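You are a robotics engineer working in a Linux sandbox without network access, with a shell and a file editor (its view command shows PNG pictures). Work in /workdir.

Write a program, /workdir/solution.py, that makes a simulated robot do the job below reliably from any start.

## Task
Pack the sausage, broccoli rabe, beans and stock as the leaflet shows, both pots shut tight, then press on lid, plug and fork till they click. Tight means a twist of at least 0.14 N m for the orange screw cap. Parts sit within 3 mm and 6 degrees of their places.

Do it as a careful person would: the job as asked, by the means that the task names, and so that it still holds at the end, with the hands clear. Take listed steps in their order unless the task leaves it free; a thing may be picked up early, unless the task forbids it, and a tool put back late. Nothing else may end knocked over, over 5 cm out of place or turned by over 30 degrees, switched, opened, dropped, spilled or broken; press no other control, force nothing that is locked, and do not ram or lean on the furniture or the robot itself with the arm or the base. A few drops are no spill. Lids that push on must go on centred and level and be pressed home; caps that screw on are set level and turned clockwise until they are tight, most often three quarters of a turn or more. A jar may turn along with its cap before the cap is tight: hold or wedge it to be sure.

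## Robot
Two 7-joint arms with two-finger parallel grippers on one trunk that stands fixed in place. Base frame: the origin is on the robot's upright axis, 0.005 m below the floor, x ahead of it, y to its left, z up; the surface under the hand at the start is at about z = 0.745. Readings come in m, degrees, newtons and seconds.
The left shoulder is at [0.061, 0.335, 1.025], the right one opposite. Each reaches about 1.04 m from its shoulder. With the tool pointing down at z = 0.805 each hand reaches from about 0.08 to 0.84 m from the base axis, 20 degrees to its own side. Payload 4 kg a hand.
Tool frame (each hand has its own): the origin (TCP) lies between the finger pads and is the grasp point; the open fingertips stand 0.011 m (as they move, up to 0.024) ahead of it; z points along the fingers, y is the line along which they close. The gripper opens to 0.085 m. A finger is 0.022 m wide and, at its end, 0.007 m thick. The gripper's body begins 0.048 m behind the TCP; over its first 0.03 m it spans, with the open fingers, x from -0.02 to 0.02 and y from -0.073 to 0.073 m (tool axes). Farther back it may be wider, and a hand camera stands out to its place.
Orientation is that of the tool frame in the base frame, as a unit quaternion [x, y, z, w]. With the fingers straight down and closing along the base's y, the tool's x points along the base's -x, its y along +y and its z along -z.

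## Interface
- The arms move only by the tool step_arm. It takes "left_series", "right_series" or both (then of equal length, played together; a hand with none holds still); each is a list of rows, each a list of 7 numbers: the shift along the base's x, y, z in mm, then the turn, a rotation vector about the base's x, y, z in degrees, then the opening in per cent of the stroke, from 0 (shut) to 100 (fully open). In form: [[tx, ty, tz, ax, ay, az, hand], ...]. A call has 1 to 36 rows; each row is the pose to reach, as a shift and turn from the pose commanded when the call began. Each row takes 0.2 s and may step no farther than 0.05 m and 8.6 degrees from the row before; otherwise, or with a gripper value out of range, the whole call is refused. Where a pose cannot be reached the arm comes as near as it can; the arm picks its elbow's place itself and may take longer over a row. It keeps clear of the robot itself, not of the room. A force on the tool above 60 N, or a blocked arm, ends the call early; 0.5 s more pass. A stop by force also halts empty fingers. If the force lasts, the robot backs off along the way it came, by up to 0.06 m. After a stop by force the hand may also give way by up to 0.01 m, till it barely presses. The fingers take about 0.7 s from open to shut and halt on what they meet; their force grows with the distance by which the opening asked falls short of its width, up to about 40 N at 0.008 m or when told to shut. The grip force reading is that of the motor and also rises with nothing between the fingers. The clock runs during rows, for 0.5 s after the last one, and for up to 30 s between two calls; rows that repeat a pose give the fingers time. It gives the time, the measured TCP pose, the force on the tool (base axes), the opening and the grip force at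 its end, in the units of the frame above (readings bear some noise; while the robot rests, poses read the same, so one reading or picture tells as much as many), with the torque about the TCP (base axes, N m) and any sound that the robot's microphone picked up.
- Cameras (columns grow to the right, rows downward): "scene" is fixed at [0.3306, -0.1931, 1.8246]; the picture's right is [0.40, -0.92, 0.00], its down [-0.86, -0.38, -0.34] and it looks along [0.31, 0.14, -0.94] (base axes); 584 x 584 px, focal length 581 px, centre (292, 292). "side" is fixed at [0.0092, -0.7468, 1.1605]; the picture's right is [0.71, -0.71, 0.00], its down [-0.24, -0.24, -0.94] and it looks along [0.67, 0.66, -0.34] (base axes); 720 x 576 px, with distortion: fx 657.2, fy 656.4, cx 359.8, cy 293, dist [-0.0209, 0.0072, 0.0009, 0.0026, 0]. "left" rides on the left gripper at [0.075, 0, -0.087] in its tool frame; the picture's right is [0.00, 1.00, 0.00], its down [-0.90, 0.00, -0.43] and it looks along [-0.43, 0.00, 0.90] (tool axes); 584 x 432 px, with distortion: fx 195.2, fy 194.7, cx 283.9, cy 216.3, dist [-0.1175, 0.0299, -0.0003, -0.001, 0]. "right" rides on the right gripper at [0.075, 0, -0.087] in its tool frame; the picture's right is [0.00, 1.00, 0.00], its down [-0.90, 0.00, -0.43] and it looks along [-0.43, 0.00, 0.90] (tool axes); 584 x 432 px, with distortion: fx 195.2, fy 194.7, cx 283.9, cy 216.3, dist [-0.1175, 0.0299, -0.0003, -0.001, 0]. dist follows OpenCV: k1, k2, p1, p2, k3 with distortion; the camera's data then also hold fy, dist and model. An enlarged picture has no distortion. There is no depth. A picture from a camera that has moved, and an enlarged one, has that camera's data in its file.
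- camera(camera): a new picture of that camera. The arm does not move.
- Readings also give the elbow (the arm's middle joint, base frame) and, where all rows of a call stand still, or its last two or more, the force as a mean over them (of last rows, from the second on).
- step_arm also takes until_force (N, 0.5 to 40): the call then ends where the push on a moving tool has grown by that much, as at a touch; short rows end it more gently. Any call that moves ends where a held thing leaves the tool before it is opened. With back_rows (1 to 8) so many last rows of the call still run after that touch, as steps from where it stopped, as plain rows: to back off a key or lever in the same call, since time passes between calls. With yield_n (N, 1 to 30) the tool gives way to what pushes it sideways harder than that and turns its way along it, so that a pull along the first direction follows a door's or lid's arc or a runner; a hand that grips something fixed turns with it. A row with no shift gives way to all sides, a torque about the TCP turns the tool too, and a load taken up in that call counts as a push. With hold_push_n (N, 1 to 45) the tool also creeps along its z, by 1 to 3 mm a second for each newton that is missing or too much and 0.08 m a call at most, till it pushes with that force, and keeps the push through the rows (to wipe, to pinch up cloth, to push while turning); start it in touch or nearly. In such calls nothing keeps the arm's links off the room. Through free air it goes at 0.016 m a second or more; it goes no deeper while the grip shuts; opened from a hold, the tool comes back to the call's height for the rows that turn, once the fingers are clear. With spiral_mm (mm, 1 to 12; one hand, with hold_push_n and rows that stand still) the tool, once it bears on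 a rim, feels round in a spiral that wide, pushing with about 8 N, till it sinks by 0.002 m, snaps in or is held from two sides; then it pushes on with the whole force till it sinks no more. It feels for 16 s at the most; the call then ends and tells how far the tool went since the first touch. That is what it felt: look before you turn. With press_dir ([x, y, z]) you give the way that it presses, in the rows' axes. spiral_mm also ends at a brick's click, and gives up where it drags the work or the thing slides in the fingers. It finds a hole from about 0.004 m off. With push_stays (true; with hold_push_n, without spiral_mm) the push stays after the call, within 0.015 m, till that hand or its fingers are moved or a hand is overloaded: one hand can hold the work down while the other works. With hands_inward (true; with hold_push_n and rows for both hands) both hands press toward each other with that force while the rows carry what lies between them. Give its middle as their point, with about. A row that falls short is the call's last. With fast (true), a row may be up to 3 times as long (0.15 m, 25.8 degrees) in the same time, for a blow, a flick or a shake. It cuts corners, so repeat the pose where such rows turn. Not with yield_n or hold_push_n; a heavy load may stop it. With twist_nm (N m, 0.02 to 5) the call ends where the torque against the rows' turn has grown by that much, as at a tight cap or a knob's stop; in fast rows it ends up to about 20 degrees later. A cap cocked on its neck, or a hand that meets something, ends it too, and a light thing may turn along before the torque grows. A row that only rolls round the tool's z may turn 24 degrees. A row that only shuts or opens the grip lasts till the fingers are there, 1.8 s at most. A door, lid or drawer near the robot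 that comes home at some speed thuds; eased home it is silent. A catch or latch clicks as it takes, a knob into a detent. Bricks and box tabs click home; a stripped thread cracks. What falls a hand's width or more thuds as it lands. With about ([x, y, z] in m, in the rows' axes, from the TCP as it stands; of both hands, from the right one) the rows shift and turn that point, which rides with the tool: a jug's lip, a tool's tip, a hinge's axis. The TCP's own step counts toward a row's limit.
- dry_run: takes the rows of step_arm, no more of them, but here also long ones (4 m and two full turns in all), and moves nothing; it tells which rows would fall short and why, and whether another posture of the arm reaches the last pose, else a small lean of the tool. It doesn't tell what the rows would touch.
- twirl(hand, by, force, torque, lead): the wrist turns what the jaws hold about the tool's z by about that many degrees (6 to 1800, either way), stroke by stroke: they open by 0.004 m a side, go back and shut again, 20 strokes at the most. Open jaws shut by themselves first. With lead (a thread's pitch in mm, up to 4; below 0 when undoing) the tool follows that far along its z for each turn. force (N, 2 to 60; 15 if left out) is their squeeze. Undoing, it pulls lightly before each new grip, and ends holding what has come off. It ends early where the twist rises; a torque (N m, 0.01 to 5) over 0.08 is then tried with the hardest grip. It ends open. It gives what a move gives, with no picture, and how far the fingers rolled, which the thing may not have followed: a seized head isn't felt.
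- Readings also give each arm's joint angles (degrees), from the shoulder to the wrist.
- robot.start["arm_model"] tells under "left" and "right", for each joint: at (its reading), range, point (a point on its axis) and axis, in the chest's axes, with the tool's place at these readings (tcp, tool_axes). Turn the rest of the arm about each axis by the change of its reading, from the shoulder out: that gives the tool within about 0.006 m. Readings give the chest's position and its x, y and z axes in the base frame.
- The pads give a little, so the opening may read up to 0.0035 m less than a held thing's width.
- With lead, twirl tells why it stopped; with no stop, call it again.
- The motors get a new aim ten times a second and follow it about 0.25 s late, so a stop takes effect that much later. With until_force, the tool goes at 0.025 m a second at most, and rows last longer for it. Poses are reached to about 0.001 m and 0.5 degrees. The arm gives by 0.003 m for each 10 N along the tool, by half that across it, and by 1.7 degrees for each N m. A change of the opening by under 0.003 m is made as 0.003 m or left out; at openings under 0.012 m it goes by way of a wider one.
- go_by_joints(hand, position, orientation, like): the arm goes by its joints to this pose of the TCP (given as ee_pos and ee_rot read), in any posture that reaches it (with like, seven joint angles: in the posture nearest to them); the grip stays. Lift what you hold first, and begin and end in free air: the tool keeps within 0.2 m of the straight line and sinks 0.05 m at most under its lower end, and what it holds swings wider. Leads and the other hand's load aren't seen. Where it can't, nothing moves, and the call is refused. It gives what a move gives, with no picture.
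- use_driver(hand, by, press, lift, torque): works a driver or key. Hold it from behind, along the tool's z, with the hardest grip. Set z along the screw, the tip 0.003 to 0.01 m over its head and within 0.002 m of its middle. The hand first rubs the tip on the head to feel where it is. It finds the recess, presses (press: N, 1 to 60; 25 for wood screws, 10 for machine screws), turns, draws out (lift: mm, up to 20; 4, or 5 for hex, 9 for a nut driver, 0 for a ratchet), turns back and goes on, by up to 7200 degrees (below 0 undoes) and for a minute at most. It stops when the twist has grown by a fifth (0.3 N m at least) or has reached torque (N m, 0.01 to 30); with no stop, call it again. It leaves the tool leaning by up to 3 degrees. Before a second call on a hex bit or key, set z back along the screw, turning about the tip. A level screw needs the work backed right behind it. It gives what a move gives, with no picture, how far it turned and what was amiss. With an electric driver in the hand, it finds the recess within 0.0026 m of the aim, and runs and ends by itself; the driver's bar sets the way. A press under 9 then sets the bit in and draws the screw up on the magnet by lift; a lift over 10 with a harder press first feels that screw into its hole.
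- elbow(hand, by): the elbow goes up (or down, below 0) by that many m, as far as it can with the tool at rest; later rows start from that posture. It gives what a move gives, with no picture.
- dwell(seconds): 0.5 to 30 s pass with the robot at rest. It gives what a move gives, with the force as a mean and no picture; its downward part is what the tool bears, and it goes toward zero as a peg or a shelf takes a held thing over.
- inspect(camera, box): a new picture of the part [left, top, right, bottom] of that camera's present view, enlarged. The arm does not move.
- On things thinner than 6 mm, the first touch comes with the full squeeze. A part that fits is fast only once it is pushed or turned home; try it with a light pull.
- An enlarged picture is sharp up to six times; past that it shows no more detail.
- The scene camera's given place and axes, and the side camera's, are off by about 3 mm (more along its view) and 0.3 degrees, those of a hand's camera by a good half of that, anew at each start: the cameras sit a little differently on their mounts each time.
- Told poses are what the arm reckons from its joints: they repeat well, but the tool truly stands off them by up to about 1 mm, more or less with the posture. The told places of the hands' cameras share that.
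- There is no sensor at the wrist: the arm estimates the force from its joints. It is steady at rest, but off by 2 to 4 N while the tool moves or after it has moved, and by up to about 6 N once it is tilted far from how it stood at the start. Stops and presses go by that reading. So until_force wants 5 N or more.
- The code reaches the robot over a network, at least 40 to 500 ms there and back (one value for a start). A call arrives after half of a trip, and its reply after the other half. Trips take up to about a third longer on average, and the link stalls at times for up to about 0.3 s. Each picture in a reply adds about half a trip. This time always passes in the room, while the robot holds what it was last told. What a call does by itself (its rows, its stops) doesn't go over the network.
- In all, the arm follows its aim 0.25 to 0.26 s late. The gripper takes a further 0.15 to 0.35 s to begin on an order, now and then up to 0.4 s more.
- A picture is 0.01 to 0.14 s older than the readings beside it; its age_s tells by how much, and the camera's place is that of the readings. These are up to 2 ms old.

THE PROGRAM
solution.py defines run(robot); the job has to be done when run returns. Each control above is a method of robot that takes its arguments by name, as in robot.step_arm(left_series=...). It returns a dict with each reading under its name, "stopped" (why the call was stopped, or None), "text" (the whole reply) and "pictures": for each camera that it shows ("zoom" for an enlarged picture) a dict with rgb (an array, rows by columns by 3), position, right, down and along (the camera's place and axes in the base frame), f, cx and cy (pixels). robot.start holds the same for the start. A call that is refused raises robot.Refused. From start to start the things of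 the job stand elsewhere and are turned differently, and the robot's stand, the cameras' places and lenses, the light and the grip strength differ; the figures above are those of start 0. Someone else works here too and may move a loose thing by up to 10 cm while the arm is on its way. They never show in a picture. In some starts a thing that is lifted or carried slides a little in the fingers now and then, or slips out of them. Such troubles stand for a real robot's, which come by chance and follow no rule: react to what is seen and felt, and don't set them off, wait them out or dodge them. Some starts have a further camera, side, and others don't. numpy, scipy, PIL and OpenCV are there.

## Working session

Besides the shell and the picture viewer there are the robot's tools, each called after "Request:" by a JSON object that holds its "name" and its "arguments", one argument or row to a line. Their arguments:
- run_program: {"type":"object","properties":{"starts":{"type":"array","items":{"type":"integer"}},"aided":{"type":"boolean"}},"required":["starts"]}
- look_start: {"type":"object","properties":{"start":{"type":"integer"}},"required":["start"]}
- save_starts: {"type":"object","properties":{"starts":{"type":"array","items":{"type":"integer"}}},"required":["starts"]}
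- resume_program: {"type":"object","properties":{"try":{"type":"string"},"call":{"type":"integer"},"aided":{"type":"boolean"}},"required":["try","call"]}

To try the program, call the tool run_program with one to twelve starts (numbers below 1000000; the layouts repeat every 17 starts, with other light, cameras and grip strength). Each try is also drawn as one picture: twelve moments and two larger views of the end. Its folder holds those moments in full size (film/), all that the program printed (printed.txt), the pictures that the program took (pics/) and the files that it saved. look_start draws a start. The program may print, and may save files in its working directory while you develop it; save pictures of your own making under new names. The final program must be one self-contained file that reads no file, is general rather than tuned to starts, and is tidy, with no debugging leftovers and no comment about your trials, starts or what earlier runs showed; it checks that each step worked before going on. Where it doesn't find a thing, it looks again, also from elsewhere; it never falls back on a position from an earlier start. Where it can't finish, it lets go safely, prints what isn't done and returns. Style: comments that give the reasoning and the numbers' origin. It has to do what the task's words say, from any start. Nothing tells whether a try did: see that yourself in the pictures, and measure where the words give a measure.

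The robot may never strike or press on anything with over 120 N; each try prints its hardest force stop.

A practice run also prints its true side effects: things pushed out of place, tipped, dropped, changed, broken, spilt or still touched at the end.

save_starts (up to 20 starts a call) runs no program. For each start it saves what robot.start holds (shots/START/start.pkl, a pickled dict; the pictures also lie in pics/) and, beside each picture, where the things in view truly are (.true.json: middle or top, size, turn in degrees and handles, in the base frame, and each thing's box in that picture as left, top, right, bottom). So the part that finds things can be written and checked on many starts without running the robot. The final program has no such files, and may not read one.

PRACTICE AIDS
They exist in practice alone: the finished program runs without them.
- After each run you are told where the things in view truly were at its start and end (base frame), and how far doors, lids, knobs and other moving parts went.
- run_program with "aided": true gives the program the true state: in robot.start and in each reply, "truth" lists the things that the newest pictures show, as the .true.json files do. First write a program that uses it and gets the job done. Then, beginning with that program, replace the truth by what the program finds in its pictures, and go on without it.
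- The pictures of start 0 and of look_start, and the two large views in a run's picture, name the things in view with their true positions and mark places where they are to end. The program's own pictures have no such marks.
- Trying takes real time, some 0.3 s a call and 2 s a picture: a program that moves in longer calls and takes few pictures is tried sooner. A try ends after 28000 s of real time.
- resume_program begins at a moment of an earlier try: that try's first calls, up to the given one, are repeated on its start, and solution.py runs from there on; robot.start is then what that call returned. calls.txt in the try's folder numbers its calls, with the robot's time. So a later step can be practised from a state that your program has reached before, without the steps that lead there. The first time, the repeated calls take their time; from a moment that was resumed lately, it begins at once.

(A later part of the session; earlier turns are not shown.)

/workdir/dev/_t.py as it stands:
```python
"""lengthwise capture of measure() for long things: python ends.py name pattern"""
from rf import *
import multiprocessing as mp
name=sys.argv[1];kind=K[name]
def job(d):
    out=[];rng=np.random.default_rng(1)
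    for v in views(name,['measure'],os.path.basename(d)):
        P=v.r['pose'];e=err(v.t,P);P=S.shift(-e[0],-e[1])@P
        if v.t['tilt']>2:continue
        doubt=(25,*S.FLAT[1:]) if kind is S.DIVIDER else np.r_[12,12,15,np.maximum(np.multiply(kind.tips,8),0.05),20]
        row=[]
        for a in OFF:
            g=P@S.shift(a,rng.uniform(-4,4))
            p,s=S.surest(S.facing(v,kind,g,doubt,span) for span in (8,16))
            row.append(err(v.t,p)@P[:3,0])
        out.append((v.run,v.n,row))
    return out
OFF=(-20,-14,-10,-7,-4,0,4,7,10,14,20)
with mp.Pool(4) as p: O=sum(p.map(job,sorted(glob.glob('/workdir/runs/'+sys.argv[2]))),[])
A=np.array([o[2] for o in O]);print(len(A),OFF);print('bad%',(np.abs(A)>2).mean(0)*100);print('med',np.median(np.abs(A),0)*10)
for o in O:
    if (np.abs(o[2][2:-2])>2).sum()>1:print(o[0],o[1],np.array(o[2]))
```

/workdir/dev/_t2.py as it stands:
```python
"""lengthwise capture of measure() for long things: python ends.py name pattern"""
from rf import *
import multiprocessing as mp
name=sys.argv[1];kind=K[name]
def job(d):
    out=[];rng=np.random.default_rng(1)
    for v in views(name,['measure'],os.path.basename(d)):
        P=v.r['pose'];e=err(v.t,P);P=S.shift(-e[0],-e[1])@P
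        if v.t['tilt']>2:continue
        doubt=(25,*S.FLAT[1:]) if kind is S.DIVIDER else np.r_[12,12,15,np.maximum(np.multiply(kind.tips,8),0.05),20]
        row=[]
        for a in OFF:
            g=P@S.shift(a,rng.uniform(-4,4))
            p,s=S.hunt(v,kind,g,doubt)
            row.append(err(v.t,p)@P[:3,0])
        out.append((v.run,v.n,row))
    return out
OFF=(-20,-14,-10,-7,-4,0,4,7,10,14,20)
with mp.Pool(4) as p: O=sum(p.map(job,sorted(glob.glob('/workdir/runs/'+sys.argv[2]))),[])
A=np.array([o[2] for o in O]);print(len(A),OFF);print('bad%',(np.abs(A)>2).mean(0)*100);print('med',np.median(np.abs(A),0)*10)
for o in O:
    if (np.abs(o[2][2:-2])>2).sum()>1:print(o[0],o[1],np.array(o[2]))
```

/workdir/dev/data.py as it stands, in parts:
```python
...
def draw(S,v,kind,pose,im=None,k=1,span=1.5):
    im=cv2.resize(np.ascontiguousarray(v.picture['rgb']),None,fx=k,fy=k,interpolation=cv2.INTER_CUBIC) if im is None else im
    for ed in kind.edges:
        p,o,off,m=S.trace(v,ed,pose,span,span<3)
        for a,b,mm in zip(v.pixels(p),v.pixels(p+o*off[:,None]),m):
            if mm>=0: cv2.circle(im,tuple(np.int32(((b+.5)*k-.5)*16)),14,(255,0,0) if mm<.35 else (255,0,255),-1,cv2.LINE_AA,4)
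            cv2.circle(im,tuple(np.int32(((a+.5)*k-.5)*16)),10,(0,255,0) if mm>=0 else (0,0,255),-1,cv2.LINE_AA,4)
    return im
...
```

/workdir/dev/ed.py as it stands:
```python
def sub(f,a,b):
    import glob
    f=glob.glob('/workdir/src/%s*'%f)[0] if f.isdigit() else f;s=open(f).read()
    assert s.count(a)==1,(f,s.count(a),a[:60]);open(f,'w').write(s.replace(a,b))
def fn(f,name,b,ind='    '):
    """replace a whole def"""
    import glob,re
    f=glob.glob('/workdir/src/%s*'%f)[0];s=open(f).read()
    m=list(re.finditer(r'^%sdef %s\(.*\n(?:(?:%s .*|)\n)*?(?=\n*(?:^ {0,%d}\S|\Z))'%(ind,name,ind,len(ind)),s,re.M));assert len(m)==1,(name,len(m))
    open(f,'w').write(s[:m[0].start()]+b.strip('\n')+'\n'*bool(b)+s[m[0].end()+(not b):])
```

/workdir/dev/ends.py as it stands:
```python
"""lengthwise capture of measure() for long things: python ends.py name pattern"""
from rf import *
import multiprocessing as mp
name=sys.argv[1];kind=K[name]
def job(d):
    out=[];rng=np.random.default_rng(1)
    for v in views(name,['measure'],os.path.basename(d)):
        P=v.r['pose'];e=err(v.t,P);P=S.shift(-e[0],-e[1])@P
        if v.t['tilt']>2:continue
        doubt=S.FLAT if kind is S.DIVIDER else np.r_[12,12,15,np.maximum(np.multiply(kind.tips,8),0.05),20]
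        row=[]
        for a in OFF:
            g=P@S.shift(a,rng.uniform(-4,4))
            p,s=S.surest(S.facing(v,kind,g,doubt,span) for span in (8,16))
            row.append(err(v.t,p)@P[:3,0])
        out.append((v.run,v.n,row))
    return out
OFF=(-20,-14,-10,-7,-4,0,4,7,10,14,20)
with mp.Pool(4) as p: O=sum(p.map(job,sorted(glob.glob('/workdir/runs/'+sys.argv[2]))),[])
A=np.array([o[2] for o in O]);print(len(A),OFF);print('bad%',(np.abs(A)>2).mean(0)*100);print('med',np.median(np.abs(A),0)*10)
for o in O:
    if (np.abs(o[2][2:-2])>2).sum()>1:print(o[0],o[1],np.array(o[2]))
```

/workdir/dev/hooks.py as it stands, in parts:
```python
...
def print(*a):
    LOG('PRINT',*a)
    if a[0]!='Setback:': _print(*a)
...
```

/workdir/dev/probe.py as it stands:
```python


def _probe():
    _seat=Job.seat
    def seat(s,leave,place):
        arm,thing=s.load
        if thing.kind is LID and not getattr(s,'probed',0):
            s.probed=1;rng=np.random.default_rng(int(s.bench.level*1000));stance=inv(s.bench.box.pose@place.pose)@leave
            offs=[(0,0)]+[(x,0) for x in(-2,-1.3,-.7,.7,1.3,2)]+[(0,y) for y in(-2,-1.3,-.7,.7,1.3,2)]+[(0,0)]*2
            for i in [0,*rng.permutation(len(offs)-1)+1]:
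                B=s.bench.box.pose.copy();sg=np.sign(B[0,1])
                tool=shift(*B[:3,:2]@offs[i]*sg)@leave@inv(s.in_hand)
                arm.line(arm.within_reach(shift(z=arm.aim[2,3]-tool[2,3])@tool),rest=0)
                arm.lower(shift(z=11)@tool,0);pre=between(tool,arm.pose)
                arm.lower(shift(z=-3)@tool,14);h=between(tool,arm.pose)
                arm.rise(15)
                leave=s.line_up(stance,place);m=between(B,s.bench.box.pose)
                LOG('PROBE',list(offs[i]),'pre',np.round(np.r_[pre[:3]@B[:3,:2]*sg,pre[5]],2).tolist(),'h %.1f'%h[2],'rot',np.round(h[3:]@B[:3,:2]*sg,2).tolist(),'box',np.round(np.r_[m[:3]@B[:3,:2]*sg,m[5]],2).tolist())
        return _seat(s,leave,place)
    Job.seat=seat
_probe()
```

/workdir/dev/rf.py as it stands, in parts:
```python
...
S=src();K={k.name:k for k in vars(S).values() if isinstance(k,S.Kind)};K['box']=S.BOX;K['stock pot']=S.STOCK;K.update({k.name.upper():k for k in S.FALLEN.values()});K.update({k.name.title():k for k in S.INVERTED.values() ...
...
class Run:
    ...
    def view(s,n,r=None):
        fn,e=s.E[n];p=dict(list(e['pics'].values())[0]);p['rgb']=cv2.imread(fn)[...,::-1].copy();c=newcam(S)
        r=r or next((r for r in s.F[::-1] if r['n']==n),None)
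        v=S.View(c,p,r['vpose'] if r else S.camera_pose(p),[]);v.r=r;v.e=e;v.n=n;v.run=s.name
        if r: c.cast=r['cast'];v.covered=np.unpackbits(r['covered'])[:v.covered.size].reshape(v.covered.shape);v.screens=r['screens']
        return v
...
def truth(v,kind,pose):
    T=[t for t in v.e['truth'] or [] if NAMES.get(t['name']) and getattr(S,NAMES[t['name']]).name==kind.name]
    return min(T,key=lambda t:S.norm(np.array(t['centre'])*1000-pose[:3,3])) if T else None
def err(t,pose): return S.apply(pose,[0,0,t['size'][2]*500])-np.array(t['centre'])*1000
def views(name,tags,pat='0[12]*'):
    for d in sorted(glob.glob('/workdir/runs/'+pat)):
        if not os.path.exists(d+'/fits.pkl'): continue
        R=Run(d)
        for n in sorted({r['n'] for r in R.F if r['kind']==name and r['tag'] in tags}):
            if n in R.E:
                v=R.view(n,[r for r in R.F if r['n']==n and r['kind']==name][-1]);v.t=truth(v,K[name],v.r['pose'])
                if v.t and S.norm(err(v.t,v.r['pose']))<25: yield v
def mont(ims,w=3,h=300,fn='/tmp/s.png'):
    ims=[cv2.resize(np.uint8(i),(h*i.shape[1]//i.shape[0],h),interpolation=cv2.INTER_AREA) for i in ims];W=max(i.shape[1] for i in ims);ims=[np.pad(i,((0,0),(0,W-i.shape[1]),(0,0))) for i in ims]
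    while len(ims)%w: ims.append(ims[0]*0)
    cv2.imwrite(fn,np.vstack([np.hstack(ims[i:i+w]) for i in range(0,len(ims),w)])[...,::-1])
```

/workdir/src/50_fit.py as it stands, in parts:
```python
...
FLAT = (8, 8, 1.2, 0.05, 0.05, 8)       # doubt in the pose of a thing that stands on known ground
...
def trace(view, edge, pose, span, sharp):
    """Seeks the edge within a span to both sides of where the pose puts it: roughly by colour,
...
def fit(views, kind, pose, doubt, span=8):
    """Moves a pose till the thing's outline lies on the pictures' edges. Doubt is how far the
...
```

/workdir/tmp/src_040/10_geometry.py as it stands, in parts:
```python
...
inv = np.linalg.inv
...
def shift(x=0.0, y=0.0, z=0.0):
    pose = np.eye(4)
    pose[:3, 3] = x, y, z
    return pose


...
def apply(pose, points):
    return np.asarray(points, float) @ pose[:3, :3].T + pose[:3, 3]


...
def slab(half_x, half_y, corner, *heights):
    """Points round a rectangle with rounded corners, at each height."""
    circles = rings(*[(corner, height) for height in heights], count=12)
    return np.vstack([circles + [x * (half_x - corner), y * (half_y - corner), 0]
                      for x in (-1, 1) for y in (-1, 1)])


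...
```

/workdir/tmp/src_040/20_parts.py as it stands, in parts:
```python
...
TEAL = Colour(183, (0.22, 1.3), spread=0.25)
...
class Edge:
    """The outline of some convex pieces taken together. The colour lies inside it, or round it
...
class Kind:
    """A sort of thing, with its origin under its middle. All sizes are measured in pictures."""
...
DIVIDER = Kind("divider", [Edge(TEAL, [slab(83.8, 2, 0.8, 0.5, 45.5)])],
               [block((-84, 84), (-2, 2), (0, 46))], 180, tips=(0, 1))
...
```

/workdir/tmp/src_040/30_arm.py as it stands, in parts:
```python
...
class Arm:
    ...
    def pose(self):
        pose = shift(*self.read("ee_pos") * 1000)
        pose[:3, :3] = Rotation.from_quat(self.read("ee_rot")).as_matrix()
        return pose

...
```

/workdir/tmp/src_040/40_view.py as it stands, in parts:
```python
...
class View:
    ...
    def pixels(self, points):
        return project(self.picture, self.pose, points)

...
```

```bash
cd /workdir/dev; export OMP_NUM_THREADS=1; cat > _t3.py <<'E'
from rf import *
ims=[]
for run,n,a in(('030_start16',54,-10),('030_start1',65,10),('030_start11',65,-3.4)):
    R=Run(run);v=R.view(n);t=truth(v,S.DIVIDER,v.r['pose']);P=v.r['pose'];e=err(t,P);P=S.shift(-e[0],-e[1])@P
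    for off in (0,a):
        p,s=S.fit([v],S.DIVIDER,P@S.shift(off),(25,*S.FLAT[1:]),8 if off!=-3.4 else 1)
        pts,out,o,m=S.trace(v,S.DIVIDER.edges[0],p,8,False);k=np.abs(out@p[:3,0])>.5
        pts2,out2,o2,m2=S.trace(v,S.DIVIDER.edges[0],p,1.5,True)
        print(run,round(err(t,p)@P[:3,0],1),round(s,2),'x',S.apply(S.inv(p),pts[k])[:,0],'off',o[k],'merit',m[k],'sharp',o2[k],m2[k],v.rgb.shape)
    im=draw(S,v,S.DIVIDER,p);ims.append(im)
    for x in(-84,84):
        u,w=np.int32(v.pixels(S.apply(p,np.array([[x,0,45.]])))[0]);big=np.pad(im,((60,60),(60,60),(0,0)));ims.append(cv2.resize(big[w+15:w+105,u:u+120],None,fx=4,fy=4))
mont(ims,3,280)
E
python _t3.py
```

```text
030_start16 -0.8 0.73 x [ 83.7  83.7 -83.8] off [-2.9 -3.   0.3] merit [1. 1. 1.] sharp [ 0.4 -0.9  0. ] [0. 0. 1.] (436, 584, 3)
030_start16 -5.4 0.74 x [ 83.8  83.5 -83.8 -83.4] off [ 0.3 -0.1 -4.3 -4. ] merit [1.  1.  0.9 0.2] sharp [ 0.1 -0.2 -0.3 -1.2] [0.5 0.5 0.  0. ] (436, 584, 3)
030_start1 -0.1 0.78 x [ 83.8 -83.8] off [7.6 0.3] merit [0.7 1. ] sharp [ 1.2 -0. ] [0.4 1. ] (436, 584, 3)
030_start1 10.4 0.73 x [ 83.8  83.4 -83.8] off [0.2 0.3 8. ] merit [1.  1.  0.1] sharp [0.  0.4 0. ] [1.  0.5 0. ] (436, 584, 3)
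030_start11 -0.8 0.87 x [ 83.7  83.7 -83.8] off [-1.6 -1.5  0.3] merit [1. 1. 1.] sharp [-1.4 -1.4 -0. ] [0.4 0.5 1. ] (436, 584, 3)
030_start11 -3.3 0.91 x [ 83.7  83.7 -83.8] off [ 0.1  0.1 -2.3] merit [1. 1. 1.] sharp [-0.   0.  -0.5] [0.8 0.8 0. ] (436, 584, 3)
```

View /tmp/s.png

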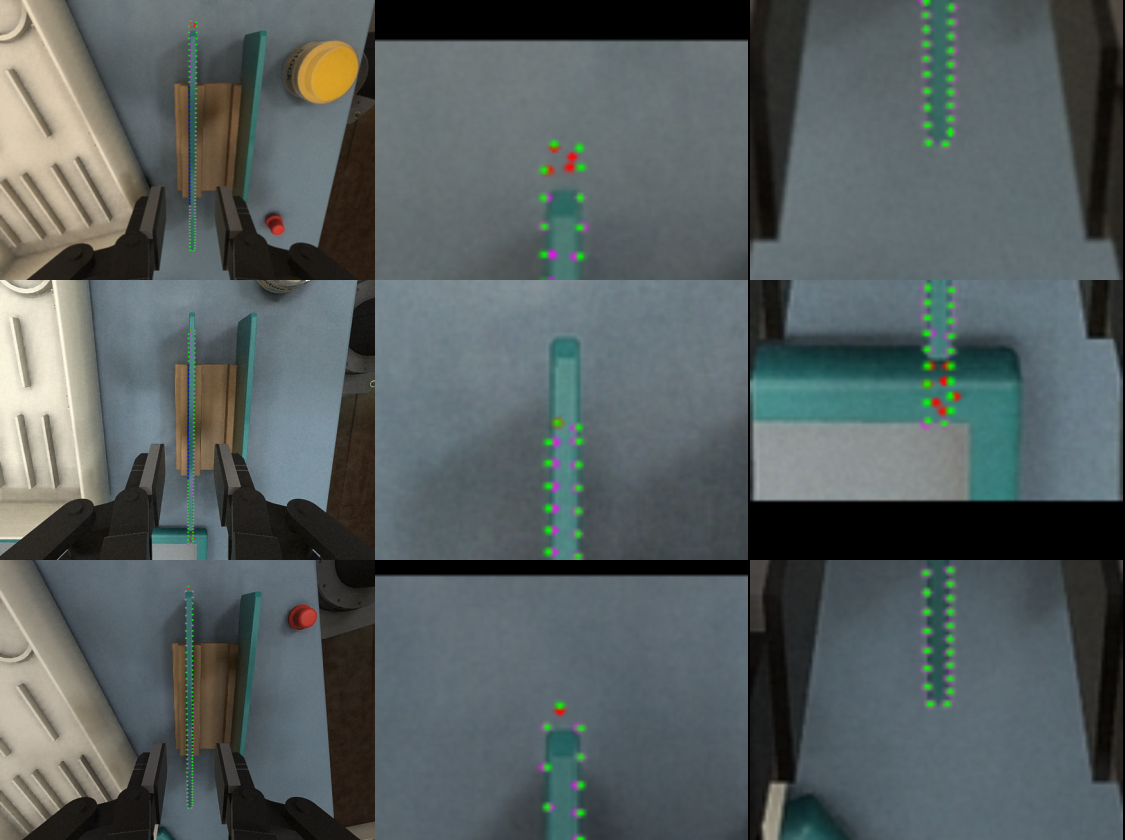

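```bash
cd /workdir/dev; export OMP_NUM_THREADS=1; ./lg.sh 040_start330 154 260 fit | grep -E 'examine|fit div' | cut -c1-120 | head -8; ./lg.sh 040_start330 154 260 fit | grep -oE 'DIVIDER #[0-9]+' | uniq | head -5; sed -n '/^def slab/,/^def block/p' ../src/10_geometry.py; grep -n 'DIVIDER' ../src/20_parts.py; python show.py 040_start333 $(./lg.sh 040_start333 416 433 fit | grep -oE 'DIVIDER #[0-9]+' | head -1 | tr -dc 0-9)r 040_start330 $(./lg.sh 040_start330 154 260 fit | grep -oE 'DIVIDER #[0-9]+' | uniq | sed -n 3p | tr -dc 0-9)
```

```text
 156 fit divider #90 1 span 8 sup 0.03 d [-0.1 0 0 0 -0.1 0] err [3.7 10.8 59.5] yaw 68 tilt 0/85
 156 fit divider #90 1 span 16 sup 0.28 d [-0.2 0.7 3.2 -0.7 -1.6 2.8] err [2.9 11.7 62.7] yaw 71 tilt 2/85
 172 examine divider [645.6 -2.8 739.7]
 186 fit divider #105 1 span 8 sup 0.38 d [0 0.7 0 0 0 1.5] err [-8.9 -18.2 -7.9] yaw 74 tilt 0/85
 186 fit divider #105 2 span 16 sup 0.35 d [1.8 4.1 10.2 3.0 17.3 -3.3] err [-0.4 -15.5 1.3] yaw 71 tilt 18/85
 186 fit divider #105 2 span 16 sup 0.37 d [2.4 5.8 5.4 4.8 -7.3 -5.0] err [-9.4 -14.9 -1.5] yaw 71 tilt 19/85
 186 fit divider #105 2 span 16 sup 0.26 d [-4.4 0.4 -0.1 -0.5 6.4 3.0] err [-11.0 -18.0 -7.0] yaw 77 tilt 19/85
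 186 fit divider #105 2 span 16 sup 0.37 d [9.4 5.3 2.5 2.5 -32.0 -5.2] err [-10.1 -15.0 1.6] yaw 71 tilt 18/85
DIVIDER #93
DIVIDER #105
DIVIDER #109
DIVIDER #113
DIVIDER #120
def slab(half_x, half_y, corner, *heights):
    """Points round a rectangle with rounded corners, at each height."""
    circles = rings(*[(corner, height) for height in heights], count=12)
    return np.vstack([circles + [x * (half_x - corner), y * (half_y - corner), 0]
                      for x in (-1, 1) for y in (-1, 1)])


def block(xs, ys, zs, corner=0.0):
151:DIVIDER = Kind("divider", [Edge(TEAL, [slab(83.8, 2, 0.8, 0.5, 45.5)])],
205:FULL_RACK = Kind("rack", [Edge(TEAL, [apply(slot, DIVIDER.points) for slot in IN_RACK])],
221:    DIVIDER.fallen(shift(0, 23, 2) @ turn(x=90), 180, (1, 1)),
232:PASSED = (FALLEN[DIVIDER], FALLEN[FORK], *INVERTED.values())
258:    DIVIDER: [Hold(tip, 3, 0, 12, (0, -25, 25), cost=cost) for tip, cost in ((26, 0), (36, 12))],
273:    FALLEN[DIVIDER]: [Hold(3, 44, 30, 49, (-45, 45, -65, 65, -77, 77), 20, feel=9)],
302:    [Place(DIVIDER, shift(x, 0, FLOOR) @ turn(z=90)) for x in SLOTS],
314:DIVIDED_BOX = Kind("box", BOX.edges + [Edge(TEAL, [apply(place.pose, DIVIDER.points)])
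```

View /tmp/s.png

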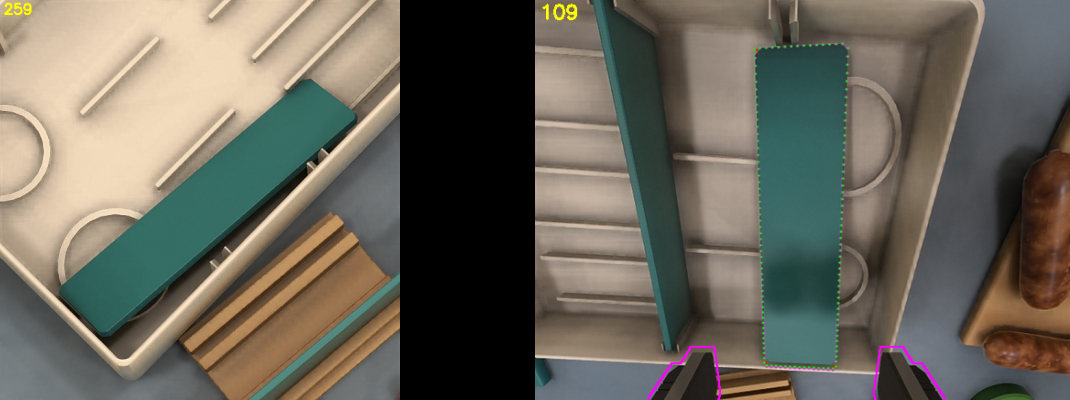

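```bash
cd /workdir/dev; export OMP_NUM_THREADS=1; cat > _t3.py <<'E'
from rf import *
V=[v for v in views('divider',['measure'],'0[34][024]_*') if v.t['tilt']<2][::2]
for L,c,top in((83.8,0,45.5),(83.8,2,45.5),(83.8,3,45.5),(83.8,4,45.5),(84,4,46),(84,3,46),(83.5,3,45.5)):
    k=S.Kind('d',[S.Edge(S.TEAL,[np.vstack([S.slab(L,2,.8,46-top+c,top-c),S.slab(L-c,2,.8,46-top,top)])])],S.DIVIDER.solids,180)
    R=[]
    for v in V:
        P=v.r['pose'];P=P@S.shift(-err(v.t,P)@P[:3,0])
        pts,out,o,m=S.trace(v,k.edges[0],P,4,True);d=out@P[:3,0];near=np.sign((v.pose[:3,1])@P[:3,0])
        r=[]
        for s in(near,-near):
            q=(d*s>.4)&(m>.5);r.append(np.median(o[q]/abs(d[q])) if q.any() else np.nan)
        R.append(r+[err(v.t,P)[2]])
    R=np.array(R);print(L,c,top,'near,far,zerr',np.nanmedian(R,0).round(2).tolist(),'sum',np.nanmedian(R[:,:2].sum(1)).round(2),np.nanstd(R,0))
E
python _t3.py
```

```text
83.8 0 45.5 near,far,zerr [-3.64, 0.38, 0.26] sum -3.16 [1.9 0.6 0.5]
83.8 2 45.5 near,far,zerr [-1.56, 0.44, 0.26] sum -0.98 [1.4 0.6 0.5]
83.8 3 45.5 near,far,zerr [-0.96, 0.71, 0.26] sum -0.15 [1.2 0.6 0.5]
83.8 4 45.5 near,far,zerr [0.4, 0.76, 0.26] sum 1.24 [0.7 0.6 0.5]
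84 4 46 near,far,zerr [-0.29, 0.49, 0.26] sum 0.25 [1.3 0.6 0.5]
84 3 46 near,far,zerr [-1.33, 0.51, 0.26] sum -0.76 [1.4 0.6 0.5]
83.5 3 45.5 near,far,zerr [-0.57, 0.9, 0.26] sum 0.51 [1.1 0.6 0.5]
```

```bash
cd /workdir/dev; export OMP_NUM_THREADS=1; cat > _e.py <<'E'
from ed import *
sub('20','''DIVIDER = Kind("divider", [Edge(TEAL, [slab(83.8, 2, 0.8, 0.5, 45.5)])],
''','''DIVIDER = Kind("divider",       # its corners are cut off
               [Edge(TEAL, [np.vstack([slab(84, 2, 0.8, 4, 42), slab(80.5, 2, 0.8, 0.5, 45.5)])])],
''')
E
python _e.py; python _t.py divider '0[34][024]_*' | head -8; python _t2.py divider '0[34][024]_*' | head -8
```

```text
93 (-20, -14, -10, -7, -4, 0, 4, 7, 10, 14, 20)
bad% [ 8.6  2.2  1.1  2.2  1.1  1.1  5.4  4.3  6.5 10.8 23.7]
med [6.1 6.1 6.1 6.1 6.1 6.1 6.4 6.1 6.4 6.6 8.1]
030_start0 78 [2.2 2.2 2.2 2.2 2.2 2.2 2.2 2.2 2.2 2.2 2.2]
030_start1 65 [-17.6  -0.4  -0.4  -0.4  -0.4  -0.4  13.3  -0.4  13.4  13.4  13.4]
032_start302 58 [0.4 0.4 0.4 0.4 0.4 0.4 6.8 6.8 6.8 6.8 6.9]
034_start319 59 [-0.3 -0.3 -0.3  5.5 -0.3 -0.3  5.6  5.6  5.6  5.6  5.6]
040_start336 60 [-20.7   0.7   0.7   0.7   0.7   0.7   7.3   7.4   7.4   7.4   7.4]
93 (-20, -14, -10, -7, -4, 0, 4, 7, 10, 14, 20)
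bad% [2.2 4.3 3.2 4.3 4.3 4.3 4.3 4.3 4.3 4.3 6.5]
med [6.  6.1 6.1 6.1 6.1 6.4 6.4 6.4 6.1 6.1 6.4]
030_start0 78 [2.2 2.2 2.2 2.2 2.2 2.2 2.2 2.2 2.2 2.2 2.2]
032_start302 58 [0.4 6.8 6.8 6.8 6.8 6.8 6.8 6.9 6.9 6.9 6.9]
034_start319 59 [-0.3  5.6 -0.3  5.5  5.6  5.6  5.6  5.6  5.6  5.6  5.6]
040_start336 60 [7.4 7.3 7.3 7.3 7.3 7.4 7.4 7.4 7.4 7.4 7.4]
```

```bash
cd /workdir && ls && wc -l src/* && cat build.sh
```

```text
build.sh
dev
pics
runs
shots
solution.py
src
start0
tmp
   133 src/10_geometry.py
   323 src/20_parts.py
   245 src/30_arm.py
   149 src/40_view.py
   318 src/50_fit.py
   516 src/60_bench.py
   730 src/70_job.py
  2414 total
#!/bin/bash
cd /workdir
python - "$1" <<'P'
import glob,sys
s='\n\n\n'.join(open(f).read().strip('\n') for f in sorted(glob.glob('src/*.py')))+'\n'
if sys.argv[1]!='clean': s+='\n'+open('dev/spy.py').read()+open('dev/hooks.py').read()
if sys.argv[1]=='drop': s+=open('dev/drops.py').read()
if sys.argv[1]=='probe': s+=open('dev/probe.py').read()
open('solution.py','w').write(s);compile(s,'s','exec');print(s.count('\n'),'lines')
P
python -m pyflakes solution.py 2>/dev/null | head
```

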